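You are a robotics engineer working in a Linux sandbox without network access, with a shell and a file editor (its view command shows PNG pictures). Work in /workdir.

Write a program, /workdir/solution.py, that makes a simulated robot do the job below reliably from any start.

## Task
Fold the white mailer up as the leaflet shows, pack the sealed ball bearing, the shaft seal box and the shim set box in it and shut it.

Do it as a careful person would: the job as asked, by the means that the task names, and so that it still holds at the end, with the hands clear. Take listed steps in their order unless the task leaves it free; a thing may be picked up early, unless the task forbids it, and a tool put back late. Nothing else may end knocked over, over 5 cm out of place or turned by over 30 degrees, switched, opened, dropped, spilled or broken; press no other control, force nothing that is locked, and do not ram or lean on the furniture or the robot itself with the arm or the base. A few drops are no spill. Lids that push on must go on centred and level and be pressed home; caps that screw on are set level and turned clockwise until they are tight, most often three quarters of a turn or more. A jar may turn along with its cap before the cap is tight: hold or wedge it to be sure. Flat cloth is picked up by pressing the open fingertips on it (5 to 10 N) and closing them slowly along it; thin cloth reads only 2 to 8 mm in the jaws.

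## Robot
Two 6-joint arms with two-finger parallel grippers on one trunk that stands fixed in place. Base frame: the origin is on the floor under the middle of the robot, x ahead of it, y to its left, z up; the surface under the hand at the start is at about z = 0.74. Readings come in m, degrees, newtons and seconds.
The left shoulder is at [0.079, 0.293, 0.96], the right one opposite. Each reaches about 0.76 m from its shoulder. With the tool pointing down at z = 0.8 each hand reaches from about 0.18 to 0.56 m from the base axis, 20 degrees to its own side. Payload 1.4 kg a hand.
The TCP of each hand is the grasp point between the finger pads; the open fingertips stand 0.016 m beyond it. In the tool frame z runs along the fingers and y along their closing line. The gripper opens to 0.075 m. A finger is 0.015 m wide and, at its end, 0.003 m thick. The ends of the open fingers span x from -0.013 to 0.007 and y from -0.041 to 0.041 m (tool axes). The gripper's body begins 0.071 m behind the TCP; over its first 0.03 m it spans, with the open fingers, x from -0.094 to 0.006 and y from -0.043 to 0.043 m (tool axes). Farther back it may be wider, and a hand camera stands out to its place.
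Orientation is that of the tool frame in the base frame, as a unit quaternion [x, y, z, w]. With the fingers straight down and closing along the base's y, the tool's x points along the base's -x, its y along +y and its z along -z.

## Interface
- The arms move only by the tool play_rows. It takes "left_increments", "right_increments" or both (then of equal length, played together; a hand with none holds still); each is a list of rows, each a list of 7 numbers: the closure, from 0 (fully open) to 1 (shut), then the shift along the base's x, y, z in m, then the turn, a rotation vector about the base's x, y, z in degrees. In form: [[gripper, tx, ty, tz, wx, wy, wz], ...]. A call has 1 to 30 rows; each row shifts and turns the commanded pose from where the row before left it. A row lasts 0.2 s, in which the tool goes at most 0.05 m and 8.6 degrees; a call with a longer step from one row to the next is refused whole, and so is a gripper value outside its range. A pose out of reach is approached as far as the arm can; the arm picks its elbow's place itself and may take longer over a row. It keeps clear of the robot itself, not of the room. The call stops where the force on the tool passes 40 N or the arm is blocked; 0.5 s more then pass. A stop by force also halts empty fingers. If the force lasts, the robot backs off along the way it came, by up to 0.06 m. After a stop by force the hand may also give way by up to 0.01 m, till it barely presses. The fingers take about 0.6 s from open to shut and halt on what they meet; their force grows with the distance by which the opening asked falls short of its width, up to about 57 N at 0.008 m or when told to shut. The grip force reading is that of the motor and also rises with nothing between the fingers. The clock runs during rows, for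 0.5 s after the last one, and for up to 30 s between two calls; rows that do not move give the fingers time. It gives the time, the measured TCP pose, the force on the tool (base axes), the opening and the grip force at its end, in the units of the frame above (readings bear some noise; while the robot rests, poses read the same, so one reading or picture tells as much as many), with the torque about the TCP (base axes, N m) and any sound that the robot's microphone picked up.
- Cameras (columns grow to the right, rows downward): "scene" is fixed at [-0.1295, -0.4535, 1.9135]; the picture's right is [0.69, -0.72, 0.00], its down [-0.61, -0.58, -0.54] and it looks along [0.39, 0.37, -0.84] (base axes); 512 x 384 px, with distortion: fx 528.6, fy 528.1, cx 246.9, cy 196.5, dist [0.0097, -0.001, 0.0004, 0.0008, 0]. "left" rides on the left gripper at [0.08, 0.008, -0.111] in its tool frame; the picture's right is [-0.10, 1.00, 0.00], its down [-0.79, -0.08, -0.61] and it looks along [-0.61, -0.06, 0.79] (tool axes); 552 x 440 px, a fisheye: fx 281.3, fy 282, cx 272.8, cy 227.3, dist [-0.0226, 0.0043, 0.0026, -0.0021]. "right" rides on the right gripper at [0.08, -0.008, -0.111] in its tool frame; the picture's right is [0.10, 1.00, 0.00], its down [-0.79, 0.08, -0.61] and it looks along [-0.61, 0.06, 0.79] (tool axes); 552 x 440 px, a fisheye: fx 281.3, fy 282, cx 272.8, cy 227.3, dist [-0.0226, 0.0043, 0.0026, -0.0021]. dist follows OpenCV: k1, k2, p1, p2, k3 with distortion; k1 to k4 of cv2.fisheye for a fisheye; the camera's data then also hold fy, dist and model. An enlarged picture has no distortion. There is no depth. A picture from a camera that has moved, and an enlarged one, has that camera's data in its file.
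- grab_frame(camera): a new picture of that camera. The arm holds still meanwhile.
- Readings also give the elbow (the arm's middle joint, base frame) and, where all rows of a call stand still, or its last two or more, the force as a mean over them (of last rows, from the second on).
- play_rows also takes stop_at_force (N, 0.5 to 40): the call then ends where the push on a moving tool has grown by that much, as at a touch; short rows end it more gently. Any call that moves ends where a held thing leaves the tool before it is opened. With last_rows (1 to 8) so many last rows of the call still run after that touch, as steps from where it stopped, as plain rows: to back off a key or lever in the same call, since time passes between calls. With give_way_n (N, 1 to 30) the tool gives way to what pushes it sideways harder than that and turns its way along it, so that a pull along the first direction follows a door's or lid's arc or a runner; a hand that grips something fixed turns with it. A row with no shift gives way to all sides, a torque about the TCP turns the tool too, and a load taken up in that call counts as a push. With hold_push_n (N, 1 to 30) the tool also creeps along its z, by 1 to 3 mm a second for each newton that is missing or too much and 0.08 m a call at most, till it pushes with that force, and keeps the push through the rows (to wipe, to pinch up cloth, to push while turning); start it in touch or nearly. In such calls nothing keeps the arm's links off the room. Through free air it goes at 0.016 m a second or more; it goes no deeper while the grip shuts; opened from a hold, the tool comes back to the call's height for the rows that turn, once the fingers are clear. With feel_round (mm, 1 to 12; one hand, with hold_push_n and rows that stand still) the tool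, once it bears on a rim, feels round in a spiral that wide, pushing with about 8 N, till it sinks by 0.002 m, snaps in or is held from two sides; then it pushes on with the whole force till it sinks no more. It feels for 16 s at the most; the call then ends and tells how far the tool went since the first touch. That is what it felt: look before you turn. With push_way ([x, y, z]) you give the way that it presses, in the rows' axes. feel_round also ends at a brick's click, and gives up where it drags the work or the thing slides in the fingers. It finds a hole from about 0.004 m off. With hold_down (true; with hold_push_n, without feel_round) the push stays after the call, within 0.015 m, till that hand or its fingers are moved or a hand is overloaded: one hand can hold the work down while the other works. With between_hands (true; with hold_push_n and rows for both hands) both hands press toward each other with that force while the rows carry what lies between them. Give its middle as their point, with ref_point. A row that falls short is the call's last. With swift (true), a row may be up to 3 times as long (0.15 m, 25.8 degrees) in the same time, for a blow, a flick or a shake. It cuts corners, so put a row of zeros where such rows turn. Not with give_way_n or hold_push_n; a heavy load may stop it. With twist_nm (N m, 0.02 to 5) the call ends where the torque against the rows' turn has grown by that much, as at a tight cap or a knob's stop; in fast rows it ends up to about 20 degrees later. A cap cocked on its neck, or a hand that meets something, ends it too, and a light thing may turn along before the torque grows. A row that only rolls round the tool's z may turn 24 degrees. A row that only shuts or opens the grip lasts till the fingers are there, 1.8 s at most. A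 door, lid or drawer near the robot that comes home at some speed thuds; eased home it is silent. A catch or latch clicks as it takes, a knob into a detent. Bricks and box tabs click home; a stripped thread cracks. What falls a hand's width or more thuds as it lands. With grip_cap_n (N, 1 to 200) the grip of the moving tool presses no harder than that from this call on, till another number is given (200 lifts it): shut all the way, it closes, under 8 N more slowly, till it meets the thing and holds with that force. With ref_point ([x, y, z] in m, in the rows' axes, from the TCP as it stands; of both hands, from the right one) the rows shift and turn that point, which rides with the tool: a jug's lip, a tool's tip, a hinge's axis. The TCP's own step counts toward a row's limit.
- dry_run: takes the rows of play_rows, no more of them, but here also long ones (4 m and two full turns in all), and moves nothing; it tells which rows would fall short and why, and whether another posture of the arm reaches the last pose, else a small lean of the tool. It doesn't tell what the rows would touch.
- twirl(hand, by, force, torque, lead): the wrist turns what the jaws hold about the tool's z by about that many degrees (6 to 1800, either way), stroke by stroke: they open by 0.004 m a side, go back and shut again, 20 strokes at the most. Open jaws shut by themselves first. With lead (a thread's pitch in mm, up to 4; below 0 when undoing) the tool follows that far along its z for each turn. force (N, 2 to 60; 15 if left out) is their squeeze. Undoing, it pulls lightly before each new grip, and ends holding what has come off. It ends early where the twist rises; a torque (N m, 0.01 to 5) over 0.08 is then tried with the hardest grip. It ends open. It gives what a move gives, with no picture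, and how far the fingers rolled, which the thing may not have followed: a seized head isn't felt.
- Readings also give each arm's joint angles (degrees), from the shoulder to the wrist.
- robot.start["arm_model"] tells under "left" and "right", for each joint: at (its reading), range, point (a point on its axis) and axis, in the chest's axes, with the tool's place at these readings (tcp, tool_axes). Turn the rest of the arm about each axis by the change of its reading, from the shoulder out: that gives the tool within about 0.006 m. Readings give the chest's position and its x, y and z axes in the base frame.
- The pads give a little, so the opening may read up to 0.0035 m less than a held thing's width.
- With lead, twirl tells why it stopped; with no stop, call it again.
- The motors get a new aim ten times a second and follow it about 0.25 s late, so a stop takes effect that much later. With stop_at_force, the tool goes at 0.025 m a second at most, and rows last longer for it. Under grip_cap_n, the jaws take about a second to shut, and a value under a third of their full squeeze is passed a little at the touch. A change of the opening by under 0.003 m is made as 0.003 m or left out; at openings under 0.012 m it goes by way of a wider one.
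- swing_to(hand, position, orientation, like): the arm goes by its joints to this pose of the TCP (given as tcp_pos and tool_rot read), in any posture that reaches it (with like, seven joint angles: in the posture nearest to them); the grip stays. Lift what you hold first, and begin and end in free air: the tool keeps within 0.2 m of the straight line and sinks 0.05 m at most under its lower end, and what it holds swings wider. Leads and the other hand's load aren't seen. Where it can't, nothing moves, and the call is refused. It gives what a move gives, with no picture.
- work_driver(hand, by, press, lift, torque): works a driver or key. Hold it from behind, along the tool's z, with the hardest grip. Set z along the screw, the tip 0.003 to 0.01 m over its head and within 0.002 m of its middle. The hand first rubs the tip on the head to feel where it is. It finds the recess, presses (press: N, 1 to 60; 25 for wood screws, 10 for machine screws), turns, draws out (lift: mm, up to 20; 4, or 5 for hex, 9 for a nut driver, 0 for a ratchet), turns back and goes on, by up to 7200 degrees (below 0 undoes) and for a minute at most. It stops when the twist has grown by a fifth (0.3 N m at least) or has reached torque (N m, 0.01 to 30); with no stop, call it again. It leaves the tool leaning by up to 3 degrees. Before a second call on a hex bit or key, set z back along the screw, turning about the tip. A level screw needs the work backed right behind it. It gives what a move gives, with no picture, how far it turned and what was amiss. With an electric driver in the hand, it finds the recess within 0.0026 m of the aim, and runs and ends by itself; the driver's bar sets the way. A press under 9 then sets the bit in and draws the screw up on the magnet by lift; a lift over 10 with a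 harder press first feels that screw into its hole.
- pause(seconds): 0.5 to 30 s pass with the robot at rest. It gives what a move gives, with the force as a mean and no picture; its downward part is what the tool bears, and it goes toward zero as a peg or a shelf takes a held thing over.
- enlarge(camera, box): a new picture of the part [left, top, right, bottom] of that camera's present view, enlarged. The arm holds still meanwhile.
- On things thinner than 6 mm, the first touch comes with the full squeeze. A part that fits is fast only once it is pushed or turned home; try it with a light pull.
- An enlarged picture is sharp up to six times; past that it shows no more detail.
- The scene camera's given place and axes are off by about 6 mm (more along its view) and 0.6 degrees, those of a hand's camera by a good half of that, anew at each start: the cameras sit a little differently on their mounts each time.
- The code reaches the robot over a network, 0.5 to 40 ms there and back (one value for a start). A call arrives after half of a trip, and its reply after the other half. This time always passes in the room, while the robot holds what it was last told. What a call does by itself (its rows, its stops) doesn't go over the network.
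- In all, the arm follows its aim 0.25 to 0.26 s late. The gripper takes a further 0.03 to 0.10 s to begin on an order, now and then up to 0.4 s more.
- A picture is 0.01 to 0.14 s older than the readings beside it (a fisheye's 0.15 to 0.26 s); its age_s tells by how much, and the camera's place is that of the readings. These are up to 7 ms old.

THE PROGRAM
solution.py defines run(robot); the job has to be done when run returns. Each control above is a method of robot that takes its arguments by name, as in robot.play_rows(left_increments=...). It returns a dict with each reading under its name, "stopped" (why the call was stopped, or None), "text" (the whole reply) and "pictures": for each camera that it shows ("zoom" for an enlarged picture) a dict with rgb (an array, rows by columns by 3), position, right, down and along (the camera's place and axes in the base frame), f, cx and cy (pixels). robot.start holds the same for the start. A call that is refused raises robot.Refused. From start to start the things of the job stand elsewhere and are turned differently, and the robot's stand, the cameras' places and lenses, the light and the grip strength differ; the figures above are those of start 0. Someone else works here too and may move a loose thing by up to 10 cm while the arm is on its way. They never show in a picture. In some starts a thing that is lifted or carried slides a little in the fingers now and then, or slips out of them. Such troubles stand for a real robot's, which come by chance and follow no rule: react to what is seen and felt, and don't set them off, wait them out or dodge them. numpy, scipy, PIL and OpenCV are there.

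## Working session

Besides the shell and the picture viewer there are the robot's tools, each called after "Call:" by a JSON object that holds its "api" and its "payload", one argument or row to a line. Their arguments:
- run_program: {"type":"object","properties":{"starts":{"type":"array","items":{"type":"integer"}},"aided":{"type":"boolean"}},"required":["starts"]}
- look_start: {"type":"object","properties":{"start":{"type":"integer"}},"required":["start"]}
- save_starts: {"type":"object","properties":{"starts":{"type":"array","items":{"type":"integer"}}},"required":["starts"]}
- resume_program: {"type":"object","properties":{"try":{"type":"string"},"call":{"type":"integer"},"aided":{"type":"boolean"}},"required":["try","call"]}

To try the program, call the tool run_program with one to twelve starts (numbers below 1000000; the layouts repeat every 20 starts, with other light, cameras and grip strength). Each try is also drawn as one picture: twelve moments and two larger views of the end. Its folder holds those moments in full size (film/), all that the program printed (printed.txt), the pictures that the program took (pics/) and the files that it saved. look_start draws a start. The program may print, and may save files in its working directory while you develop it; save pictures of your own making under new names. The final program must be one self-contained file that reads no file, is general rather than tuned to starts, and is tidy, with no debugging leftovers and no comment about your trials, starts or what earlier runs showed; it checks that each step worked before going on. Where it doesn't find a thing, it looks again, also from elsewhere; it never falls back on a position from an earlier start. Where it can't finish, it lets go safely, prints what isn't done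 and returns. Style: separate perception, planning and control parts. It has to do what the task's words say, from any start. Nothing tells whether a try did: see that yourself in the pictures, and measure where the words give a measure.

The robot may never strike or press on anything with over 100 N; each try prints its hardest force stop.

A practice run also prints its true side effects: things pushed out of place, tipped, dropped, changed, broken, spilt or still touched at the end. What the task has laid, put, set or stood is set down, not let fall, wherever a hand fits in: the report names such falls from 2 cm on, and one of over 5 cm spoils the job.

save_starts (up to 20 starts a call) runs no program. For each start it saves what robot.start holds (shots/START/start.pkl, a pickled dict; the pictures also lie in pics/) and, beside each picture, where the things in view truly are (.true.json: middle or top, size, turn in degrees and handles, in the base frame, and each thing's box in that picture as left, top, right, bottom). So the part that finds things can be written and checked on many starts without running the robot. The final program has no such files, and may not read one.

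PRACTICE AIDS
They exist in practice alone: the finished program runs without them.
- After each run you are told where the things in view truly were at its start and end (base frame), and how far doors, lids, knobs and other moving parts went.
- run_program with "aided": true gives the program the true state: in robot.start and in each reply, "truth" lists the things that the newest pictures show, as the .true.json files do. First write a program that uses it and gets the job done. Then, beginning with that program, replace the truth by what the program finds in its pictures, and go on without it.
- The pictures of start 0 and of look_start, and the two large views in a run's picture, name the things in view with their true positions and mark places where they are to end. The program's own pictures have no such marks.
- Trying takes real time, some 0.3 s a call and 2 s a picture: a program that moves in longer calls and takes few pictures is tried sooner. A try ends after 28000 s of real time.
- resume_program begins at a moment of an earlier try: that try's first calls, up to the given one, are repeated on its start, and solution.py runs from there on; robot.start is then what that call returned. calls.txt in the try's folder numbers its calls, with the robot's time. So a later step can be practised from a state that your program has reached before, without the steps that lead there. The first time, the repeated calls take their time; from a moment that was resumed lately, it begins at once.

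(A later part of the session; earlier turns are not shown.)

Call:
{"api": "run_program", "payload": {
  "starts": [134,135,136,137,138,139,140,141,142,143,144,145]
}}

```text
start 134: the program ran to its end; ended at 967 s after 501 calls; force stops 0; side effects: none; picture: runs/082_start134/film.png
truly, at the start (base frame, m): white mailer middle [0.28, -0.091, 0.741], turned -120.0 degrees; sealed ball bearing middle [0.501, 0.244, 0.75], turned -80.0 degrees; white mailer inside top [0.283, -0.093, 0.743], turned -120.0 degrees; shaft seal box middle [0.474, -0.355, 0.749], turned 36.0 degrees; shim set box middle [0.283, -0.357, 0.748], turned -31.0 degrees; white mailer left front ear middle [0.261, 0.061, 0.741], turned to -0.0 degrees (shut 90.0, open 0.0); white mailer right back ear middle [0.299, -0.243, 0.741], turned to 0.0 degrees (shut 90.0, open 0.0); white mailer left outer wall middle [0.345, 0.022, 0.741], turned to 0.0 degrees (shut 90.0, open 0.0); white mailer left wall top middle [0.362, 0.052, 0.741], turned to 0.0 degrees (shut 90.0, open 0.0); white mailer right wall top middle [0.198, -0.234, 0.741], turned to 0.0 degrees (shut 90.0, open 0.0); white mailer right inner wall middle [0.181, -0.264, 0.741], turned to 0.0 degrees (shut 90.0, open 0.0); white mailer right outer wall middle [0.215, -0.204, 0.741], turned to 0.0 degrees (shut 90.0, open 0.0); white mailer right lid wing middle [0.386, -0.279, 0.741], turned to 0.0 degrees (shut 90.0, open 0.0); white mailer left inner wall middle [0.379, 0.082, 0.741], turned to 0.0 degrees (shut 90.0, open 0.0); white mailer front wall middle [0.2, -0.045, 0.741], turned to 0.0 degrees (shut 90.0, open 0.0); white mailer left back ear middle [0.42, -0.03, 0.741], turned to 0.0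 degrees (shut 90.0, open 0.0)
truly, at the end (base frame, m): head bolt middle [0.345, 0.42, 0.769], turned 90.0 degrees; head bolt middle [0.295, 0.42, 0.769], turned 90.0 degrees; head bolt middle [0.395, 0.42, 0.769], turned 90.0 degrees; head bolt middle [0.445, 0.42, 0.769], turned 90.0 degrees; twin-port head middle [0.32, 0.55, 0.762], turned -90.0 degrees; white mailer right wall top middle [0.363, -0.099, 0.804], turned to 90.6 degrees (shut 90.0, open 0.0); white mailer left wall top middle [0.378, 0.091, 0.805], turned to 90.0 degrees (shut 90.0, open 0.0); white mailer right outer wall middle [0.363, -0.102, 0.773], turned to 89.6 degrees (shut 90.0, open 0.0); white mailer right inner wall middle [0.363, -0.095, 0.773], turned to 88.7 degrees (shut 90.0, open 0.0); white mailer left outer wall middle [0.378, 0.094, 0.773], turned to 89.6 degrees (shut 90.0, open 0.0); white mailer left lid wing middle [0.377, 0.083, 0.779], turned to 89.1 degrees (shut 90.0, open 0.0); white mailer left inner wall middle [0.377, 0.087, 0.773], turned to 89.3 degrees (shut 90.0, open 0.0); valve plate middle [0.475, 0.55, 0.749], turned -90.0 degrees; white mailer lid middle [0.371, -0.004, 0.802], turned to 91.0 degrees (shut 90.0, open 0.0); white mailer front wall middle [0.309, 0.001, 0.773], turned to 89.2 degrees (shut 90.0, open 0.0); white mailer tuck flap middle [0.312, 0.001, 0.772], turned to 88.6 degrees (shut 90.0, open 0.0)
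truly, parts that move: white mailer left front ear turns from 90 (shut) to 0 (open) degrees: -0 at the start, -27.9 to 152.1 on the way, 89.5 at the end; white mailer right back ear turns from 90 (shut) to 0 (open) degrees: 0 at the start, -28.9 to 158.5 on the way, 89.6 at the end; white mailer left outer wall turns from 90 (shut) to 0 (open) degrees: 0 at the start, -0.8 to 90.6 on the way, 89.6 at the end; white mailer left wall top turns from 90 (shut) to 0 (open) degrees: 0 at the start, -0.2 to 95.9 on the way, 90 at the end; white mailer right wall top turns from 90 (shut) to 0 (open) degrees: 0 at the start, -0.2 to 98.6 on the way, 90.6 at the end; white mailer right inner wall turns from 90 (shut) to 0 (open) degrees: 0 at the start, -1.6 to 100 on the way, 88.7 at the end; white mailer right outer wall turns from 90 (shut) to 0 (open) degrees: 0 at the start, -4.5 to 90.4 on the way, 89.6 at the end; white mailer right lid wing turns from 90 (shut) to 0 (open) degrees: 0 at the start, 0 to 146.4 on the way, 89.1 at the end
The mailer is packed and shut.

start 135: the program ran to its end; ended at 1061 s after 544 calls; force stops 0; side effects: none; picture: runs/082_start135/film.png
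truly, at the start (base frame, m): white mailer middle [0.361, 0.077, 0.741], turned -105.0 degrees; sealed ball bearing middle [0.613, 0.277, 0.75], turned 31.0 degrees; white mailer inside top [0.365, 0.076, 0.743], turned -105.0 degrees; shaft seal box middle [0.628, -0.179, 0.749], turned -47.0 degrees; shim set box middle [0.489, -0.21, 0.748], turned -105.0 degrees; white mailer left outer wall middle [0.395, 0.202, 0.741], turned to 0.0 degrees (shut 90.0, open 0.0); white mailer left front ear middle [0.305, 0.219, 0.741], turned to -0.0 degrees (shut 90.0, open 0.0); white mailer left wall top middle [0.404, 0.236, 0.741], turned to 0.0 degrees (shut 90.0, open 0.0); white mailer left inner wall middle [0.413, 0.269, 0.741], turned to 0.0 degrees (shut 90.0, open 0.0); white mailer front wall middle [0.272, 0.101, 0.741], turned to 0.0 degrees (shut 90.0, open 0.0); white mailer left back ear middle [0.482, 0.171, 0.741], turned to 0.0 degrees (shut 90.0, open 0.0); white mailer back wall middle [0.451, 0.052, 0.741], turned to -0.0 degrees (shut 90.0, open 0.0); white mailer left lid wing middle [0.569, 0.135, 0.741], turned to 0.0 degrees (shut 90.0, open 0.0); white mailer right outer wall middle [0.327, -0.049, 0.741], turned to 0.0 degrees (shut 90.0, open 0.0); white mailer right front ear middle [0.241, -0.018, 0.741], turned to -0.0 degrees (shut 90.0, open 0.0); white mailer lid middle [0.539, 0.028, 0.741], turned to -0.0 degrees (shut 90.0, open 0.0)
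truly, at the end (base frame, m): head bolt middle [0.345, 0.52, 0.769], turned 90.0 degrees; head bolt middle [0.395, 0.52, 0.769], turned 90.0 degrees; head bolt middle [0.445, 0.52, 0.769], turned 90.0 degrees; white mailer right wall top middle [0.351, -0.097, 0.804], turned to 90.9 degrees (shut 90.0, open 0.0); white mailer left wall top middle [0.368, 0.093, 0.805], turned to 89.9 degrees (shut 90.0, open 0.0); head bolt middle [0.495, 0.52, 0.769], turned 90.0 degrees; white mailer right outer wall middle [0.35, -0.1, 0.773], turned to 89.6 degrees (shut 90.0, open 0.0); white mailer right inner wall middle [0.351, -0.093, 0.773], turned to 88.4 degrees (shut 90.0, open 0.0); white mailer left outer wall middle [0.369, 0.096, 0.773], turned to 89.6 degrees (shut 90.0, open 0.0); white mailer left lid wing middle [0.368, 0.085, 0.779], turned to 89.1 degrees (shut 90.0, open 0.0); white mailer left inner wall middle [0.368, 0.089, 0.774], turned to 89.5 degrees (shut 90.0, open 0.0); head bolt middle [0.545, 0.52, 0.769], turned 90.0 degrees; twin-port head middle [0.37, 0.65, 0.762], turned -90.0 degrees; white mailer lid middle [0.36, -0.002, 0.802], turned to 91.0 degrees (shut 90.0, open 0.0); white mailer front wall middle [0.298, 0.004, 0.773], turned to 89.2 degrees (shut 90.0, open 0.0); white mailer back wall middle [0.42, -0.007, 0.773], turned to 91.2 degrees (shut 90.0, open 0.0)
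truly, parts that move: white mailer left outer wall turns from 90 (shut) to 0 (open) degrees: 0 at the start, -8.9 to 90.4 on the way, 89.6 at the end; white mailer left front ear turns from 90 (shut) to 0 (open) degrees: -0 at the start, -31.9 to 152.5 on the way, 89.5 at the end; white mailer left wall top turns from 90 (shut) to 0 (open) degrees: 0 at the start, -0.2 to 92.2 on the way, 89.9 at the end; white mailer left inner wall turns from 90 (shut) to 0 (open) degrees: 0 at the start, 0 to 110.8 on the way, 89.5 at the end; white mailer front wall turns from 90 (shut) to 0 (open) degrees: 0 at the start, 0 to 148.1 on the way, 89.2 at the end; white mailer left back ear turns from 90 (shut) to 0 (open) degrees: 0 at the start, -24.4 to 151 on the way, 89.6 at the end; white mailer back wall turns from 90 (shut) to 0 (open) degrees: -0 at the start, -0 to 145.2 on the way, 91.2 at the end; white mailer left lid wing turns from 90 (shut) to 0 (open) degrees: 0 at the start, 0 to 145.7 on the way, 89.1 at the end
The mailer is packed and shut.

start 136: the program ran to its end; ended at 986 s after 505 calls; force stops 0; side effects: none; picture: runs/082_start136/film.png
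truly, at the start (base frame, m): white mailer middle [0.253, -0.181, 0.741], turned -74.0 degrees; sealed ball bearing middle [0.459, 0.16, 0.75], turned -1.0 degrees; white mailer inside top [0.257, -0.18, 0.743], turned -74.0 degrees; shaft seal box middle [0.543, -0.379, 0.749], turned -149.0 degrees; shim set box middle [0.453, -0.371, 0.748], turned -111.0 degrees; white mailer left back ear middle [0.307, -0.038, 0.741], turned to 0.0 degrees (shut 90.0, open 0.0); white mailer right inner wall middle [0.308, -0.372, 0.741], turned to 0.0 degrees (shut 90.0, open 0.0); white mailer left wall top middle [0.208, -0.023, 0.741], turned to 0.0 degrees (shut 90.0, open 0.0); white mailer left outer wall middle [0.217, -0.056, 0.741], turned to 0.0 degrees (shut 90.0, open 0.0); white mailer left inner wall middle [0.198, 0.01, 0.741], turned to 0.0 degrees (shut 90.0, open 0.0); white mailer right wall top middle [0.299, -0.34, 0.741], turned to 0.0 degrees (shut 90.0, open 0.0); white mailer right outer wall middle [0.289, -0.306, 0.741], turned to 0.0 degrees (shut 90.0, open 0.0); white mailer left lid wing middle [0.401, -0.024, 0.741], turned to 0.0 degrees (shut 90.0, open 0.0); white mailer right back ear middle [0.375, -0.273, 0.741], turned to 0.0 degrees (shut 90.0, open 0.0); white mailer left front ear middle [0.131, -0.089, 0.741], turned to -0.0 degrees (shut 90.0, open 0.0); white mailer back wall middle [0.343, -0.155, 0.741], turned to -0.0 degrees (shut 90.0, open 0.0)
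truly, at the end (base frame, m): head bolt middle [0.295, 0.37, 0.769], turned 90.0 degrees; head bolt middle [0.345, 0.37, 0.769], turned 90.0 degrees; head bolt middle [0.395, 0.37, 0.769], turned 90.0 degrees; head bolt middle [0.445, 0.37, 0.769], turned 90.0 degrees; twin-port head middle [0.32, 0.5, 0.762], turned -90.0 degrees; white mailer right wall top middle [0.34, -0.099, 0.805], turned to 90.2 degrees (shut 90.0, open 0.0); white mailer left wall top middle [0.348, 0.091, 0.804], turned to 93.1 degrees (shut 90.0, open 0.0); white mailer right outer wall middle [0.34, -0.102, 0.773], turned to 89.6 degrees (shut 90.0, open 0.0); valve plate middle [0.475, 0.5, 0.749], turned -90.0 degrees; white mailer right inner wall middle [0.34, -0.095, 0.773], turned to 89.2 degrees (shut 90.0, open 0.0); white mailer left outer wall middle [0.348, 0.095, 0.773], turned to 89.6 degrees (shut 90.0, open 0.0); white mailer left lid wing middle [0.348, 0.084, 0.779], turned to 89.0 degrees (shut 90.0, open 0.0); white mailer left inner wall middle [0.348, 0.088, 0.773], turned to 86.3 degrees (shut 90.0, open 0.0); white mailer lid middle [0.344, -0.004, 0.802], turned to 91.0 degrees (shut 90.0, open 0.0); white mailer front wall middle [0.282, -0.001, 0.773], turned to 89.2 degrees (shut 90.0, open 0.0); white mailer back wall middle [0.405, -0.006, 0.773], turned to 91.2 degrees (shut 90.0, open 0.0)
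truly, parts that move: white mailer left back ear turns from 90 (shut) to 0 (open) degrees: 0 at the start, -32.1 to 151.5 on the way, 89.6 at the end; white mailer right inner wall turns from 90 (shut) to 0 (open) degrees: 0 at the start, 0 to 110.7 on the way, 89.2 at the end; white mailer left wall top turns from 90 (shut) to 0 (open) degrees: 0 at the start, -0.2 to 97.8 on the way, 93.1 at the end; white mailer left outer wall turns from 90 (shut) to 0 (open) degrees: 0 at the start, -1.2 to 90.3 on the way, 89.6 at the end; white mailer left inner wall turns from 90 (shut) to 0 (open) degrees: 0 at the start, 0 to 112.2 on the way, 86.3 at the end; white mailer right wall top turns from 90 (shut) to 0 (open) degrees: 0 at the start, -0.2 to 90.7 on the way, 90.2 at the end; white mailer right outer wall turns from 90 (shut) to 0 (open) degrees: 0 at the start, -1 to 90.3 on the way, 89.6 at the end; white mailer left lid wing turns from 90 (shut) to 0 (open) degrees: 0 at the start, -0.3 to 145.2 on the way, 89 at the end
The mailer is packed and shut.

start 137: the program ran to its end; ended at 1029 s after 513 calls; force stops 0; side effects: none; picture: runs/082_start137/film.png
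truly, at the start (base frame, m): white mailer middle [0.304, 0.096, 0.741], turned -89.0 degrees; sealed ball bearing middle [0.619, 0.348, 0.75], turned -119.0 degrees; white mailer inside top [0.308, 0.096, 0.743], turned -89.0 degrees; shaft seal box middle [0.558, -0.166, 0.749], turned 44.0 degrees; shim set box middle [0.392, -0.216, 0.748], turned 107.0 degrees; white mailer left back ear middle [0.393, 0.22, 0.741], turned to 0.0 degrees (shut 90.0, open 0.0); white mailer back wall middle [0.397, 0.098, 0.741], turned to -0.0 degrees (shut 90.0, open 0.0); white mailer left outer wall middle [0.301, 0.226, 0.741], turned to 0.0 degrees (shut 90.0, open 0.0); white mailer left wall top middle [0.301, 0.261, 0.741], turned to 0.0 degrees (shut 90.0, open 0.0); white mailer left lid wing middle [0.487, 0.21, 0.741], turned to 0.0 degrees (shut 90.0, open 0.0); white mailer lid middle [0.488, 0.099, 0.741], turned to -0.0 degrees (shut 90.0, open 0.0); white mailer left inner wall middle [0.3, 0.295, 0.741], turned to 0.0 degrees (shut 90.0, open 0.0); white mailer left front ear middle [0.21, 0.217, 0.741], turned to -0.0 degrees (shut 90.0, open 0.0); white mailer front wall middle [0.211, 0.095, 0.741], turned to 0.0 degrees (shut 90.0, open 0.0); white mailer right back ear middle [0.397, -0.025, 0.741], turned to 0.0 degrees (shut 90.0, open 0.0); white mailer right outer wall middle [0.306, -0.034, 0.741], turned to 0.0 degrees (shut 90.0, open 0.0)
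truly, at the end (base frame, m): head bolt middle [0.345, 0.52, 0.769], turned 90.0 degrees; head bolt middle [0.295, 0.52, 0.769], turned 90.0 degrees; head bolt middle [0.395, 0.52, 0.769], turned 90.0 degrees; head bolt middle [0.445, 0.52, 0.769], turned 90.0 degrees; white mailer right wall top middle [0.353, -0.098, 0.804], turned to 91.6 degrees (shut 90.0, open 0.0); white mailer left wall top middle [0.369, 0.092, 0.804], turned to 93.6 degrees (shut 90.0, open 0.0); head bolt middle [0.495, 0.52, 0.769], turned 90.0 degrees; white mailer right outer wall middle [0.353, -0.101, 0.773], turned to 89.6 degrees (shut 90.0, open 0.0); white mailer left outer wall middle [0.37, 0.095, 0.773], turned to 89.6 degrees (shut 90.0, open 0.0); white mailer right inner wall middle [0.353, -0.094, 0.773], turned to 87.8 degrees (shut 90.0, open 0.0); white mailer left lid wing middle [0.369, 0.084, 0.779], turned to 89.0 degrees (shut 90.0, open 0.0); white mailer left inner wall middle [0.369, 0.088, 0.773], turned to 85.7 degrees (shut 90.0, open 0.0); twin-port head middle [0.32, 0.65, 0.762], turned -90.0 degrees; white mailer lid middle [0.361, -0.003, 0.802], turned to 91.0 degrees (shut 90.0, open 0.0); white mailer front wall middle [0.299, 0.002, 0.773], turned to 89.2 degrees (shut 90.0, open 0.0); valve plate middle [0.475, 0.65, 0.749], turned -90.0 degrees
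truly, parts that move: white mailer left back ear turns from 90 (shut) to 0 (open) degrees: 0 at the start, -28.3 to 150.7 on the way, 89.6 at the end; white mailer back wall turns from 90 (shut) to 0 (open) degrees: -0 at the start, -0 to 147.1 on the way, 91.2 at the end; white mailer left outer wall turns from 90 (shut) to 0 (open) degrees: 0 at the start, -1.7 to 90.5 on the way, 89.6 at the end; white mailer left wall top turns from 90 (shut) to 0 (open) degrees: 0 at the start, -0.2 to 97.3 on the way, 93.6 at the end; white mailer left lid wing turns from 90 (shut) to 0 (open) degrees: 0 at the start, 0 to 146.2 on the way, 89 at the end; white mailer lid turns from 90 (shut) to 0 (open) degrees: -0 at the start, -104.1 to 91 on the way, 91 at the end; white mailer left inner wall turns from 90 (shut) to 0 (open) degrees: 0 at the start, 0 to 100.3 on the way, 85.7 at the end; white mailer left front ear turns from 90 (shut) to 0 (open) degrees: -0 at the start, -30.1 to 152.2 on the way, 89.5 at the end
The mailer is packed and shut.

start 138: the program ran to its end; ended at 982 s after 489 calls; force stops 0; side effects: none; picture: runs/082_start138/film.png
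truly, at the start (base frame, m): white mailer middle [0.358, 0.106, 0.741], turned -55.0 degrees; sealed ball bearing middle [0.603, 0.408, 0.75], turned 69.0 degrees; white mailer inside top [0.361, 0.108, 0.743], turned -55.0 degrees; shaft seal box middle [0.471, -0.261, 0.749], turned -110.0 degrees; shim set box middle [0.331, -0.146, 0.748], turned -174.0 degrees; white mailer right front ear middle [0.352, -0.047, 0.741], turned to -0.0 degrees (shut 90.0, open 0.0); white mailer left back ear middle [0.363, 0.259, 0.741], turned to 0.0 degrees (shut 90.0, open 0.0); white mailer left outer wall middle [0.284, 0.213, 0.741], turned to 0.0 degrees (shut 90.0, open 0.0); white mailer left wall top middle [0.264, 0.242, 0.741], turned to 0.0 degrees (shut 90.0, open 0.0); white mailer right outer wall middle [0.432, -0.001, 0.741], turned to 0.0 degrees (shut 90.0, open 0.0); white mailer right wall top middle [0.452, -0.029, 0.741], turned to 0.0 degrees (shut 90.0, open 0.0); white mailer front wall middle [0.282, 0.053, 0.741], turned to 0.0 degrees (shut 90.0, open 0.0); white mailer right inner wall middle [0.471, -0.058, 0.741], turned to 0.0 degrees (shut 90.0, open 0.0); white mailer left inner wall middle [0.244, 0.27, 0.741], turned to 0.0 degrees (shut 90.0, open 0.0); white mailer back wall middle [0.434, 0.159, 0.741], turned to -0.0 degrees (shut 90.0, open 0.0); white mailer left front ear middle [0.213, 0.154, 0.741], turned to -0.0 degrees (shut 90.0, open 0.0)
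truly, at the end (base frame, m): head bolt middle [0.345, 0.52, 0.769], turned 90.0 degrees; head bolt middle [0.395, 0.52, 0.769], turned 90.0 degrees; white mailer right wall top middle [0.358, -0.1, 0.805], turned to 90.3 degrees (shut 90.0, open 0.0); white mailer left wall top middle [0.376, 0.09, 0.805], turned to 90.2 degrees (shut 90.0, open 0.0); head bolt middle [0.495, 0.52, 0.769], turned 90.0 degrees; white mailer right outer wall middle [0.357, -0.103, 0.773], turned to 89.6 degrees (shut 90.0, open 0.0); white mailer right inner wall middle [0.358, -0.096, 0.773], turned to 89.0 degrees (shut 90.0, open 0.0); white mailer left outer wall middle [0.377, 0.093, 0.773], turned to 89.6 degrees (shut 90.0, open 0.0); white mailer left lid wing middle [0.376, 0.082, 0.779], turned to 89.1 degrees (shut 90.0, open 0.0); white mailer left inner wall middle [0.376, 0.086, 0.773], turned to 89.1 degrees (shut 90.0, open 0.0); head bolt middle [0.545, 0.52, 0.769], turned 90.0 degrees; twin-port head middle [0.37, 0.65, 0.762], turned -90.0 degrees; white mailer lid middle [0.367, -0.005, 0.802], turned to 91.0 degrees (shut 90.0, open 0.0); white mailer front wall middle [0.305, 0.001, 0.773], turned to 89.2 degrees (shut 90.0, open 0.0); white mailer back wall middle [0.428, -0.011, 0.773], turned to 91.2 degrees (shut 90.0, open 0.0); valve plate middle [0.525, 0.65, 0.749], turned -90.0 degrees
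truly, parts that move: white mailer right front ear turns from 90 (shut) to 0 (open) degrees: -0 at the start, -27.9 to 152 on the way, 89.5 at the end; white mailer left back ear turns from 90 (shut) to 0 (open) degrees: 0 at the start, -32 to 151.3 on the way, 89.6 at the end; white mailer left outer wall turns from 90 (shut) to 0 (open) degrees: 0 at the start, -2.9 to 90.4 on the way, 89.6 at the end; white mailer left wall top turns from 90 (shut) to 0 (open) degrees: 0 at the start, -0.1 to 91.6 on the way, 90.2 at the end; white mailer right outer wall turns from 90 (shut) to 0 (open) degrees: 0 at the start, -6.4 to 90.4 on the way, 89.6 at the end; white mailer right wall top turns from 90 (shut) to 0 (open) degrees: 0 at the start, -0.2 to 98.6 on the way, 90.3 at the end; white mailer front wall turns from 90 (shut) to 0 (open) degrees: 0 at the start, 0 to 147.1 on the way, 89.2 at the end; white mailer right inner wall turns from 90 (shut) to 0 (open) degrees: 0 at the start, -1.6 to 99.5 on the way, 89 at the end
The mailer is packed and shut.

start 139: the program ran to its end; ended at 1036 s after 544 calls; force stops 0; side effects: none; picture: runs/082_start139/film.png
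truly, at the start (base frame, m): white mailer middle [0.33, 0.023, 0.741], turned -111.0 degrees; sealed ball bearing middle [0.592, 0.308, 0.75], turned -53.0 degrees; white mailer inside top [0.334, 0.022, 0.743], turned -111.0 degrees; shaft seal box middle [0.586, -0.224, 0.749], turned 17.0 degrees; shim set box middle [0.377, -0.201, 0.748], turned -76.0 degrees; white mailer right outer wall middle [0.284, -0.098, 0.741], turned to 0.0 degrees (shut 90.0, open 0.0); white mailer right wall top middle [0.271, -0.131, 0.741], turned to 0.0 degrees (shut 90.0, open 0.0); white mailer right back ear middle [0.372, -0.124, 0.741], turned to 0.0 degrees (shut 90.0, open 0.0); white mailer right inner wall middle [0.259, -0.163, 0.741], turned to 0.0 degrees (shut 90.0, open 0.0); white mailer left outer wall middle [0.376, 0.145, 0.741], turned to 0.0 degrees (shut 90.0, open 0.0); white mailer left front ear middle [0.288, 0.17, 0.741], turned to -0.0 degrees (shut 90.0, open 0.0); white mailer front wall middle [0.243, 0.056, 0.741], turned to 0.0 degrees (shut 90.0, open 0.0); white mailer left wall top middle [0.388, 0.178, 0.741], turned to 0.0 degrees (shut 90.0, open 0.0); white mailer right front ear middle [0.201, -0.058, 0.741], turned to -0.0 degrees (shut 90.0, open 0.0); white mailer left inner wall middle [0.401, 0.21, 0.741], turned to 0.0 degrees (shut 90.0, open 0.0); white mailer left back ear middle [0.459, 0.105, 0.741], turned to 0.0 degrees (shut 90.0, open 0.0)
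truly, at the end (base frame, m): head bolt middle [0.345, 0.52, 0.769], turned 90.0 degrees; head bolt middle [0.395, 0.52, 0.769], turned 90.0 degrees; head bolt middle [0.445, 0.52, 0.769], turned 90.0 degrees; white mailer right wall top middle [0.354, -0.1, 0.804], turned to 93.9 degrees (shut 90.0, open 0.0); white mailer left wall top middle [0.369, 0.09, 0.804], turned to 92.6 degrees (shut 90.0, open 0.0); white mailer right outer wall middle [0.354, -0.103, 0.773], turned to 89.6 degrees (shut 90.0, open 0.0); white mailer left outer wall middle [0.369, 0.093, 0.773], turned to 89.6 degrees (shut 90.0, open 0.0); white mailer right inner wall middle [0.354, -0.096, 0.773], turned to 85.4 degrees (shut 90.0, open 0.0); white mailer left lid wing middle [0.368, 0.082, 0.779], turned to 89.0 degrees (shut 90.0, open 0.0); white mailer left inner wall middle [0.369, 0.086, 0.773], turned to 86.8 degrees (shut 90.0, open 0.0); twin-port head middle [0.37, 0.65, 0.762], turned -90.0 degrees; white mailer lid middle [0.362, -0.005, 0.802], turned to 91.0 degrees (shut 90.0, open 0.0); white mailer front wall middle [0.3, 0.0, 0.773], turned to 89.2 degrees (shut 90.0, open 0.0); white mailer back wall middle [0.422, -0.01, 0.773], turned to 91.2 degrees (shut 90.0, open 0.0); valve plate middle [0.525, 0.65, 0.749], turned -90.0 degrees
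truly, parts that move: white mailer right outer wall turns from 90 (shut) to 0 (open) degrees: 0 at the start, -5.1 to 90.4 on the way, 89.6 at the end; white mailer right wall top turns from 90 (shut) to 0 (open) degrees: 0 at the start, -0.2 to 99.6 on the way, 93.9 at the end; white mailer right back ear turns from 90 (shut) to 0 (open) degrees: 0 at the start, -27.1 to 150.7 on the way, 89.5 at the end; white mailer right inner wall turns from 90 (shut) to 0 (open) degrees: 0 at the start, -1.6 to 105.5 on the way, 85.4 at the end; white mailer left outer wall turns from 90 (shut) to 0 (open) degrees: 0 at the start, -0.9 to 90.4 on the way, 89.6 at the end; white mailer left front ear turns from 90 (shut) to 0 (open) degrees: -0 at the start, -28.7 to 152.2 on the way, 89.5 at the end; white mailer front wall turns from 90 (shut) to 0 (open) degrees: 0 at the start, 0 to 147.3 on the way, 89.2 at the end; white mailer left wall top turns from 90 (shut) to 0 (open) degrees: 0 at the start, -0.1 to 93.9 on the way, 92.6 at the end
The mailer is packed and shut.

start 140: the program ran to its end; ended at 1028 s after 531 calls; force stops 0; side effects: none; picture: runs/082_start140/film.png
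truly, at the start (base frame, m): white mailer middle [0.329, 0.092, 0.741], turned -86.0 degrees; sealed ball bearing middle [0.478, 0.363, 0.75], turned -57.0 degrees; white mailer inside top [0.333, 0.093, 0.743], turned -86.0 degrees; shaft seal box middle [0.578, -0.142, 0.749], turned -21.0 degrees; shim set box middle [0.297, -0.213, 0.748], turned 155.0 degrees; white mailer right inner wall middle [0.345, -0.106, 0.741], turned to 0.0 degrees (shut 90.0, open 0.0); white mailer right wall top middle [0.342, -0.072, 0.741], turned to 0.0 degrees (shut 90.0, open 0.0); white mailer right outer wall middle [0.339, -0.037, 0.741], turned to 0.0 degrees (shut 90.0, open 0.0); white mailer right front ear middle [0.247, -0.037, 0.741], turned to -0.0 degrees (shut 90.0, open 0.0); white mailer right back ear middle [0.43, -0.023, 0.741], turned to 0.0 degrees (shut 90.0, open 0.0); white mailer left outer wall middle [0.319, 0.222, 0.741], turned to 0.0 degrees (shut 90.0, open 0.0); white mailer left front ear middle [0.228, 0.207, 0.741], turned to -0.0 degrees (shut 90.0, open 0.0); white mailer left wall top middle [0.317, 0.257, 0.741], turned to 0.0 degrees (shut 90.0, open 0.0); white mailer front wall middle [0.237, 0.085, 0.741], turned to 0.0 degrees (shut 90.0, open 0.0); white mailer left inner wall middle [0.314, 0.291, 0.741], turned to 0.0 degrees (shut 90.0, open 0.0); white mailer left back ear middle [0.411, 0.222, 0.741], turned to 0.0 degrees (shut 90.0, open 0.0)
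truly, at the end (base frame, m): head bolt middle [0.345, 0.52, 0.769], turned 90.0 degrees; head bolt middle [0.395, 0.52, 0.769], turned 90.0 degrees; white mailer right wall top middle [0.364, -0.098, 0.804], turned to 93.6 degrees (shut 90.0, open 0.0); white mailer left wall top middle [0.38, 0.092, 0.804], turned to 93.5 degrees (shut 90.0, open 0.0); white mailer right outer wall middle [0.364, -0.101, 0.773], turned to 89.6 degrees (shut 90.0, open 0.0); white mailer right inner wall middle [0.365, -0.094, 0.773], turned to 85.7 degrees (shut 90.0, open 0.0); white mailer left outer wall middle [0.38, 0.095, 0.773], turned to 89.6 degrees (shut 90.0, open 0.0); white mailer left lid wing middle [0.379, 0.084, 0.779], turned to 89.0 degrees (shut 90.0, open 0.0); white mailer left inner wall middle [0.38, 0.088, 0.773], turned to 85.8 degrees (shut 90.0, open 0.0); twin-port head middle [0.37, 0.65, 0.762], turned -90.0 degrees; white mailer lid middle [0.372, -0.003, 0.802], turned to 91.0 degrees (shut 90.0, open 0.0); white mailer front wall middle [0.31, 0.002, 0.773], turned to 89.2 degrees (shut 90.0, open 0.0); white mailer back wall middle [0.433, -0.008, 0.773], turned to 91.2 degrees (shut 90.0, open 0.0); valve plate middle [0.525, 0.65, 0.749], turned -90.0 degrees
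truly, parts that move: white mailer right inner wall turns from 90 (shut) to 0 (open) degrees: 0 at the start, -1.6 to 106.7 on the way, 85.7 at the end; white mailer right wall top turns from 90 (shut) to 0 (open) degrees: 0 at the start, -0.2 to 98.6 on the way, 93.6 at the end; white mailer right outer wall turns from 90 (shut) to 0 (open) degrees: 0 at the start, -3.2 to 90.3 on the way, 89.6 at the end; white mailer right front ear turns from 90 (shut) to 0 (open) degrees: -0 at the start, -28 to 151.4 on the way, 89.5 at the end; white mailer right back ear turns from 90 (shut) to 0 (open) degrees: 0 at the start, -31.8 to 151.6 on the way, 89.6 at the end; white mailer left outer wall turns from 90 (shut) to 0 (open) degrees: 0 at the start, -3.6 to 90.3 on the way, 89.6 at the end; white mailer left front ear turns from 90 (shut) to 0 (open) degrees: -0 at the start, -28 to 152.5 on the way, 89.5 at the end; white mailer left wall top turns from 90 (shut) to 0 (open) degrees: 0 at the start, -0.2 to 94.6 on the way, 93.5 at the end
The mailer is packed and shut.

start 141: the program ran to its end; ended at 1002 s after 504 calls; force stops 1, the hardest at 40 N; side effects: none; picture: runs/082_start141/film.png
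truly, at the start (base frame, m): white mailer middle [0.341, 0.045, 0.741], turned -57.0 degrees; sealed ball bearing middle [0.456, 0.328, 0.75], turned -172.0 degrees; white mailer inside top [0.345, 0.047, 0.743], turned -57.0 degrees; shaft seal box middle [0.394, -0.22, 0.749], turned -129.0 degrees; shim set box middle [0.561, -0.183, 0.748], turned 88.0 degrees; white mailer left outer wall middle [0.271, 0.154, 0.741], turned to 0.0 degrees (shut 90.0, open 0.0); white mailer left wall top middle [0.252, 0.184, 0.741], turned to 0.0 degrees (shut 90.0, open 0.0); white mailer left back ear middle [0.352, 0.198, 0.741], turned to 0.0 degrees (shut 90.0, open 0.0); white mailer left inner wall middle [0.233, 0.212, 0.741], turned to 0.0 degrees (shut 90.0, open 0.0); white mailer left front ear middle [0.198, 0.098, 0.741], turned to -0.0 degrees (shut 90.0, open 0.0); white mailer back wall middle [0.419, 0.096, 0.741], turned to -0.0 degrees (shut 90.0, open 0.0); white mailer front wall middle [0.263, -0.005, 0.741], turned to 0.0 degrees (shut 90.0, open 0.0); white mailer left lid wing middle [0.437, 0.239, 0.741], turned to 0.0 degrees (shut 90.0, open 0.0); white mailer lid middle [0.496, 0.146, 0.741], turned to -0.0 degrees (shut 90.0, open 0.0); white mailer right outer wall middle [0.412, -0.064, 0.741], turned to 0.0 degrees (shut 90.0, open 0.0); white mailer right back ear middle [0.485, -0.008, 0.741], turned to 0.0 degrees (shut 90.0, open 0.0)
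truly, at the end (base frame, m): head bolt middle [0.345, 0.52, 0.769], turned 90.0 degrees; head bolt middle [0.295, 0.52, 0.769], turned 90.0 degrees; head bolt middle [0.395, 0.52, 0.769], turned 90.0 degrees; head bolt middle [0.445, 0.52, 0.769], turned 90.0 degrees; white mailer right wall top middle [0.359, -0.098, 0.804], turned to 92.4 degrees (shut 90.0, open 0.0); white mailer left wall top middle [0.372, 0.092, 0.804], turned to 93.7 degrees (shut 90.0, open 0.0); white mailer right outer wall middle [0.359, -0.101, 0.773], turned to 89.6 degrees (shut 90.0, open 0.0); white mailer left outer wall middle [0.372, 0.095, 0.773], turned to 89.6 degrees (shut 90.0, open 0.0); white mailer right inner wall middle [0.36, -0.094, 0.773], turned to 87.0 degrees (shut 90.0, open 0.0); white mailer left lid wing middle [0.372, 0.084, 0.779], turned to 89.0 degrees (shut 90.0, open 0.0); white mailer left inner wall middle [0.372, 0.088, 0.773], turned to 85.7 degrees (shut 90.0, open 0.0); twin-port head middle [0.32, 0.65, 0.762], turned -90.0 degrees; white mailer lid middle [0.366, -0.003, 0.802], turned to 90.9 degrees (shut 90.0, open 0.0); white mailer front wall middle [0.304, 0.001, 0.773], turned to 89.2 degrees (shut 90.0, open 0.0); valve plate middle [0.475, 0.65, 0.749], turned -90.0 degrees; white mailer back wall middle [0.426, -0.007, 0.773], turned to 91.2 degrees (shut 90.0, open 0.0)
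truly, parts that move: white mailer left outer wall turns from 90 (shut) to 0 (open) degrees: 0 at the start, -0.9 to 90.4 on the way, 89.6 at the end; white mailer left wall top turns from 90 (shut) to 0 (open) degrees: 0 at the start, -0.2 to 98.4 on the way, 93.7 at the end; white mailer left back ear turns from 90 (shut) to 0 (open) degrees: 0 at the start, -27 to 151.2 on the way, 89.6 at the end; white mailer left inner wall turns from 90 (shut) to 0 (open) degrees: 0 at the start, 0 to 102.9 on the way, 85.7 at the end; white mailer left front ear turns from 90 (shut) to 0 (open) degrees: -0 at the start, -33 to 152 on the way, 89.5 at the end; white mailer back wall turns from 90 (shut) to 0 (open) degrees: -0 at the start, -0 to 146.1 on the way, 91.2 at the end; white mailer front wall turns from 90 (shut) to 0 (open) degrees: 0 at the start, 0 to 148.4 on the way, 89.2 at the end; white mailer left lid wing turns from 90 (shut) to 0 (open) degrees: 0 at the start, 0 to 145.7 on the way, 89 at the end
The mailer is packed and shut.

start 142: the program ran to its end; ended at 1017 s after 533 calls; force stops 0; side effects: none; picture: runs/082_start142/film.png
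truly, at the start (base frame, m): white mailer middle [0.293, 0.004, 0.741], turned -80.0 degrees; sealed ball bearing middle [0.493, 0.26, 0.75], turned 142.0 degrees; white mailer inside top [0.297, 0.005, 0.743], turned -80.0 degrees; shaft seal box middle [0.572, -0.191, 0.749], turned -109.0 degrees; shim set box middle [0.426, -0.263, 0.748], turned -108.0 degrees; white mailer right inner wall middle [0.329, -0.192, 0.741], turned to 0.0 degrees (shut 90.0, open 0.0); white mailer right wall top middle [0.323, -0.158, 0.741], turned to 0.0 degrees (shut 90.0, open 0.0); white mailer right outer wall middle [0.316, -0.124, 0.741], turned to 0.0 degrees (shut 90.0, open 0.0); white mailer left outer wall middle [0.269, 0.132, 0.741], turned to 0.0 degrees (shut 90.0, open 0.0); white mailer right back ear middle [0.405, -0.1, 0.741], turned to 0.0 degrees (shut 90.0, open 0.0); white mailer left front ear middle [0.181, 0.108, 0.741], turned to -0.0 degrees (shut 90.0, open 0.0); white mailer front wall middle [0.202, -0.013, 0.741], turned to 0.0 degrees (shut 90.0, open 0.0); white mailer left wall top middle [0.263, 0.166, 0.741], turned to 0.0 degrees (shut 90.0, open 0.0); white mailer right front ear middle [0.225, -0.133, 0.741], turned to -0.0 degrees (shut 90.0, open 0.0); white mailer left back ear middle [0.361, 0.141, 0.741], turned to 0.0 degrees (shut 90.0, open 0.0); white mailer back wall middle [0.384, 0.021, 0.741], turned to -0.0 degrees (shut 90.0, open 0.0)
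truly, at the end (base frame, m): head bolt middle [0.345, 0.47, 0.769], turned 90.0 degrees; head bolt middle [0.295, 0.47, 0.769], turned 90.0 degrees; head bolt middle [0.395, 0.47, 0.769], turned 90.0 degrees; head bolt middle [0.445, 0.47, 0.769], turned 90.0 degrees; head bolt middle [0.495, 0.47, 0.769], turned 90.0 degrees; white mailer right wall top middle [0.355, -0.1, 0.804], turned to 90.7 degrees (shut 90.0, open 0.0); white mailer left wall top middle [0.37, 0.09, 0.805], turned to 89.4 degrees (shut 90.0, open 0.0); white mailer right outer wall middle [0.355, -0.103, 0.773], turned to 89.6 degrees (shut 90.0, open 0.0); white mailer right inner wall middle [0.355, -0.096, 0.773], turned to 88.6 degrees (shut 90.0, open 0.0); white mailer left outer wall middle [0.37, 0.093, 0.773], turned to 89.6 degrees (shut 90.0, open 0.0); white mailer left inner wall middle [0.37, 0.086, 0.774], turned to 89.9 degrees (shut 90.0, open 0.0); white mailer left lid wing middle [0.37, 0.082, 0.779], turned to 89.1 degrees (shut 90.0, open 0.0); twin-port head middle [0.32, 0.6, 0.762], turned -90.0 degrees; valve plate middle [0.475, 0.6, 0.749], turned -90.0 degrees; white mailer lid middle [0.363, -0.005, 0.802], turned to 91.0 degrees (shut 90.0, open 0.0); white mailer front wall middle [0.301, 0.0, 0.773], turned to 89.2 degrees (shut 90.0, open 0.0)
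truly, parts that move: white mailer right inner wall turns from 90 (shut) to 0 (open) degrees: 0 at the start, -1.6 to 105.1 on the way, 88.6 at the end; white mailer right wall top turns from 90 (shut) to 0 (open) degrees: 0 at the start, -0.1 to 98.7 on the way, 90.7 at the end; white mailer right outer wall turns from 90 (shut) to 0 (open) degrees: 0 at the start, -6.9 to 90.4 on the way, 89.6 at the end; white mailer left outer wall turns from 90 (shut) to 0 (open) degrees: 0 at the start, -4.7 to 90.4 on the way, 89.6 at the end; white mailer right back ear turns from 90 (shut) to 0 (open) degrees: 0 at the start, -21.5 to 150.7 on the way, 89.5 at the end; white mailer left front ear turns from 90 (shut) to 0 (open) degrees: -0 at the start, -34.1 to 151.7 on the way, 89.5 at the end; white mailer front wall turns from 90 (shut) to 0 (open) degrees: 0 at the start, 0 to 148.6 on the way, 89.2 at the end; white mailer left wall top turns from 90 (shut) to 0 (open) degrees: 0 at the start, -0.2 to 95.4 on the way, 89.4 at the end
The mailer is packed and shut.

start 143: the program ran to its end; ended at 993 s after 511 calls; force stops 0; side effects: none; picture: runs/082_start143/film.png
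truly, at the start (base frame, m): white mailer middle [0.293, 0.03, 0.741], turned -105.0 degrees; sealed ball bearing middle [0.558, 0.316, 0.75], turned 120.0 degrees; white mailer inside top [0.297, 0.029, 0.743], turned -105.0 degrees; shaft seal box middle [0.56, -0.239, 0.749], turned 138.0 degrees; shim set box middle [0.406, -0.27, 0.748], turned 31.0 degrees; white mailer left outer wall middle [0.326, 0.156, 0.741], turned to 0.0 degrees (shut 90.0, open 0.0); white mailer left wall top middle [0.335, 0.189, 0.741], turned to 0.0 degrees (shut 90.0, open 0.0); white mailer left inner wall middle [0.344, 0.222, 0.741], turned to 0.0 degrees (shut 90.0, open 0.0); white mailer left back ear middle [0.413, 0.125, 0.741], turned to 0.0 degrees (shut 90.0, open 0.0); white mailer right back ear middle [0.351, -0.112, 0.741], turned to 0.0 degrees (shut 90.0, open 0.0); white mailer right inner wall middle [0.242, -0.163, 0.741], turned to 0.0 degrees (shut 90.0, open 0.0); white mailer right lid wing middle [0.444, -0.124, 0.741], turned to 0.0 degrees (shut 90.0, open 0.0); white mailer right wall top middle [0.251, -0.129, 0.741], turned to 0.0 degrees (shut 90.0, open 0.0); white mailer left front ear middle [0.236, 0.172, 0.741], turned to -0.0 degrees (shut 90.0, open 0.0); white mailer right outer wall middle [0.26, -0.096, 0.741], turned to 0.0 degrees (shut 90.0, open 0.0); white mailer back wall middle [0.383, 0.006, 0.741], turned to -0.0 degrees (shut 90.0, open 0.0)
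truly, at the end (base frame, m): head bolt middle [0.345, 0.47, 0.769], turned 90.0 degrees; head bolt middle [0.295, 0.47, 0.769], turned 90.0 degrees; head bolt middle [0.395, 0.47, 0.769], turned 90.0 degrees; head bolt middle [0.445, 0.47, 0.769], turned 90.0 degrees; white mailer right wall top middle [0.365, -0.093, 0.804], turned to 91.0 degrees (shut 90.0, open 0.0); white mailer left wall top middle [0.378, 0.097, 0.805], turned to 89.6 degrees (shut 90.0, open 0.0); white mailer right outer wall middle [0.365, -0.096, 0.773], turned to 89.6 degrees (shut 90.0, open 0.0); white mailer right inner wall middle [0.365, -0.089, 0.773], turned to 88.4 degrees (shut 90.0, open 0.0); white mailer left outer wall middle [0.378, 0.101, 0.773], turned to 89.6 degrees (shut 90.0, open 0.0); twin-port head middle [0.32, 0.6, 0.762], turned -90.0 degrees; white mailer left lid wing middle [0.378, 0.09, 0.779], turned to 89.1 degrees (shut 90.0, open 0.0); white mailer left inner wall middle [0.378, 0.094, 0.774], turned to 89.7 degrees (shut 90.0, open 0.0); valve plate middle [0.475, 0.6, 0.749], turned -90.0 degrees; white mailer lid middle [0.372, 0.002, 0.802], turned to 91.0 degrees (shut 90.0, open 0.0); white mailer front wall middle [0.31, 0.007, 0.773], turned to 89.2 degrees (shut 90.0, open 0.0); white mailer back wall middle [0.432, -0.002, 0.773], turned to 91.2 degrees (shut 90.0, open 0.0)
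truly, parts that move: white mailer left outer wall turns from 90 (shut) to 0 (open) degrees: 0 at the start, -3.7 to 90.4 on the way, 89.6 at the end; white mailer left wall top turns from 90 (shut) to 0 (open) degrees: 0 at the start, -0.2 to 99.1 on the way, 89.6 at the end; white mailer left inner wall turns from 90 (shut) to 0 (open) degrees: 0 at the start, 0 to 110.2 on the way, 89.7 at the end; white mailer left back ear turns from 90 (shut) to 0 (open) degrees: 0 at the start, -27.9 to 150.9 on the way, 89.6 at the end; white mailer right back ear turns from 90 (shut) to 0 (open) degrees: 0 at the start, -27.9 to 151.8 on the way, 89.6 at the end; white mailer right inner wall turns from 90 (shut) to 0 (open) degrees: 0 at the start, -1.6 to 105.9 on the way, 88.4 at the end; white mailer right lid wing turns from 90 (shut) to 0 (open) degrees: 0 at the start, 0 to 145.9 on the way, 89.1 at the end; white mailer right wall top turns from 90 (shut) to 0 (open) degrees: 0 at the start, -0.2 to 99.5 on the way, 91 at the end
The mailer is packed and shut.

start 144: the program ran to its end; ended at 1127 s after 617 calls; force stops 0; side effects: none; picture: runs/082_start144/film.png
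truly, at the start (base frame, m): white mailer middle [0.335, 0.08, 0.741], turned -113.0 degrees; sealed ball bearing middle [0.525, 0.217, 0.75], turned 180.0 degrees; white mailer inside top [0.339, 0.078, 0.743], turned -113.0 degrees; shaft seal box middle [0.533, -0.231, 0.749], turned 131.0 degrees; shim set box middle [0.387, -0.243, 0.748], turned 66.0 degrees; white mailer right back ear middle [0.372, -0.069, 0.741], turned to 0.0 degrees (shut 90.0, open 0.0); white mailer right lid wing middle [0.463, -0.094, 0.741], turned to 0.0 degrees (shut 90.0, open 0.0); white mailer front wall middle [0.25, 0.116, 0.741], turned to 0.0 degrees (shut 90.0, open 0.0); white mailer right inner wall middle [0.257, -0.104, 0.741], turned to 0.0 degrees (shut 90.0, open 0.0); white mailer right wall top middle [0.271, -0.072, 0.741], turned to 0.0 degrees (shut 90.0, open 0.0); white mailer left outer wall middle [0.386, 0.199, 0.741], turned to 0.0 degrees (shut 90.0, open 0.0); white mailer left front ear middle [0.298, 0.228, 0.741], turned to -0.0 degrees (shut 90.0, open 0.0); white mailer right outer wall middle [0.284, -0.04, 0.741], turned to 0.0 degrees (shut 90.0, open 0.0); white mailer back wall middle [0.421, 0.043, 0.741], turned to -0.0 degrees (shut 90.0, open 0.0); white mailer left wall top middle [0.399, 0.231, 0.741], turned to 0.0 degrees (shut 90.0, open 0.0); white mailer right front ear middle [0.203, 0.003, 0.741], turned to -0.0 degrees (shut 90.0, open 0.0)
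truly, at the end (base frame, m): white mailer middle [0.39, 0.023, 0.741], turned -72.0 degrees; sealed ball bearing middle [0.525, 0.217, 0.75], turned 180.0 degrees; white mailer inside top [0.394, 0.024, 0.743], turned -72.0 degrees; shaft seal box middle [0.507, -0.248, 0.749], turned -180.0 degrees; shim set box middle [0.353, -0.303, 0.748], turned 0.0 degrees; head bolt middle [0.295, 0.47, 0.769], turned 90.0 degrees; head bolt middle [0.345, 0.47, 0.769], turned 90.0 degrees; head bolt middle [0.395, 0.47, 0.769], turned 90.0 degrees; head bolt middle [0.445, 0.47, 0.769], turned 90.0 degrees; white mailer left lid wing middle [0.465, 0.163, 0.835], turned to 0.0 degrees (shut 90.0, open 0.0); head bolt middle [0.495, 0.47, 0.769], turned 90.0 degrees; white mailer left wall top middle [0.361, 0.114, 0.804], turned to 91.0 degrees (shut 90.0, open 0.0); white mailer right inner wall middle [0.442, -0.141, 0.778], turned to -1.5 degrees (shut 90.0, open 0.0); white mailer left outer wall middle [0.36, 0.117, 0.773], turned to 89.6 degrees (shut 90.0, open 0.0); white mailer left inner wall middle [0.362, 0.11, 0.773], turned to 88.3 degrees (shut 90.0, open 0.0); twin-port head middle [0.32, 0.6, 0.762], turned -90.0 degrees
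truly, parts that move: white mailer right back ear turns from 90 (shut) to 0 (open) degrees: 0 at the start, -27.9 to 150.1 on the way, 65.2 at the end; white mailer right lid wing turns from 90 (shut) to 0 (open) degrees: 0 at the start, 0 to 102.9 on the way, 38.1 at the end; white mailer front wall turns from 90 (shut) to 0 (open) degrees: 0 at the start, 0 to 145 on the way, 90.9 at the end; white mailer right inner wall turns from 90 (shut) to 0 (open) degrees: 0 at the start, -3 to 14.6 on the way, -1.5 at the end; white mailer right wall top turns from 90 (shut) to 0 (open) degrees: 0 at the start, -0.2 to 157.9 on the way, 74.9 at the end; white mailer left outer wall turns from 90 (shut) to 0 (open) degrees: 0 at the start, -9.5 to 90.9 on the way, 89.6 at the end; white mailer left front ear turns from 90 (shut) to 0 (open) degrees: -0 at the start, -22.9 to 151.8 on the way, 89.6 at the end; white mailer right outer wall turns from 90 (shut) to 0 (open) degrees: 0 at the start, -11.4 to 26.2 on the way, -0.3 at the end
Stopped, as the right wall would not lock. Not done: fold the right wall, pack the shim set box, pack the shaft seal box, pack the sealed ball bearing, fold the left wing, fold the right wing, draw the tray near, fold the tuck, shut the lid.

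start 145: the program ran to its end; ended at 946 s after 480 calls; force stops 0; side effects: none; picture: runs/082_start145/film.png
truly, at the start (base frame, m): white mailer middle [0.351, -0.009, 0.741], turned -100.0 degrees; sealed ball bearing middle [0.501, 0.242, 0.75], turned 137.0 degrees; white mailer inside top [0.355, -0.01, 0.743], turned -100.0 degrees; shaft seal box middle [0.364, -0.31, 0.749], turned -55.0 degrees; shim set box middle [0.567, -0.254, 0.748], turned -25.0 degrees; white mailer right wall top middle [0.322, -0.171, 0.741], turned to 0.0 degrees (shut 90.0, open 0.0); white mailer right inner wall middle [0.315, -0.205, 0.741], turned to 0.0 degrees (shut 90.0, open 0.0); white mailer right outer wall middle [0.328, -0.137, 0.741], turned to 0.0 degrees (shut 90.0, open 0.0); white mailer right back ear middle [0.419, -0.146, 0.741], turned to 0.0 degrees (shut 90.0, open 0.0); white mailer left front ear middle [0.283, 0.128, 0.741], turned to -0.0 degrees (shut 90.0, open 0.0); white mailer left outer wall middle [0.375, 0.119, 0.741], turned to 0.0 degrees (shut 90.0, open 0.0); white mailer right front ear middle [0.239, -0.113, 0.741], turned to -0.0 degrees (shut 90.0, open 0.0); white mailer left wall top middle [0.381, 0.153, 0.741], turned to 0.0 degrees (shut 90.0, open 0.0); white mailer left inner wall middle [0.387, 0.187, 0.741], turned to 0.0 degrees (shut 90.0, open 0.0); white mailer front wall middle [0.26, 0.008, 0.741], turned to 0.0 degrees (shut 90.0, open 0.0); white mailer right lid wing middle [0.514, -0.151, 0.741], turned to 0.0 degrees (shut 90.0, open 0.0)
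truly, at the end (base frame, m): head bolt middle [0.345, 0.42, 0.769], turned 90.0 degrees; head bolt middle [0.395, 0.42, 0.769], turned 90.0 degrees; head bolt middle [0.445, 0.42, 0.769], turned 90.0 degrees; head bolt middle [0.495, 0.42, 0.769], turned 90.0 degrees; head bolt middle [0.545, 0.42, 0.769], turned 90.0 degrees; twin-port head middle [0.37, 0.55, 0.762], turned -90.0 degrees; white mailer right wall top middle [0.359, -0.1, 0.804], turned to 90.5 degrees (shut 90.0, open 0.0); white mailer left wall top middle [0.372, 0.089, 0.804], turned to 92.4 degrees (shut 90.0, open 0.0); white mailer right outer wall middle [0.359, -0.104, 0.773], turned to 89.6 degrees (shut 90.0, open 0.0); white mailer left outer wall middle [0.372, 0.093, 0.773], turned to 89.6 degrees (shut 90.0, open 0.0); white mailer right inner wall middle [0.359, -0.097, 0.773], turned to 88.9 degrees (shut 90.0, open 0.0); white mailer left lid wing middle [0.372, 0.082, 0.779], turned to 89.0 degrees (shut 90.0, open 0.0); white mailer left inner wall middle [0.372, 0.086, 0.773], turned to 86.9 degrees (shut 90.0, open 0.0); valve plate middle [0.525, 0.55, 0.749], turned -90.0 degrees; white mailer lid middle [0.366, -0.006, 0.802], turned to 91.0 degrees (shut 90.0, open 0.0); white mailer front wall middle [0.304, -0.001, 0.773], turned to 89.2 degrees (shut 90.0, open 0.0)
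truly, parts that move: white mailer right wall top turns from 90 (shut) to 0 (open) degrees: 0 at the start, -0.2 to 98.7 on the way, 90.5 at the end; white mailer right inner wall turns from 90 (shut) to 0 (open) degrees: 0 at the start, 0 to 100 on the way, 88.9 at the end; white mailer right outer wall turns from 90 (shut) to 0 (open) degrees: 0 at the start, -4.9 to 90.4 on the way, 89.6 at the end; white mailer right back ear turns from 90 (shut) to 0 (open) degrees: 0 at the start, -36.1 to 151.7 on the way, 89.5 at the end; white mailer left front ear turns from 90 (shut) to 0 (open) degrees: -0 at the start, -32.6 to 152.6 on the way, 89.5 at the end; white mailer left outer wall turns from 90 (shut) to 0 (open) degrees: 0 at the start, -4.2 to 90.3 on the way, 89.6 at the end; white mailer right front ear turns from 90 (shut) to 0 (open) degrees: -0 at the start, -32.6 to 152.1 on the way, 89.5 at the end; white mailer left wall top turns from 90 (shut) to 0 (open) degrees: 0 at the start, -0.2 to 94.5 on the way, 92.4 at the end
The mailer is packed and shut.
```

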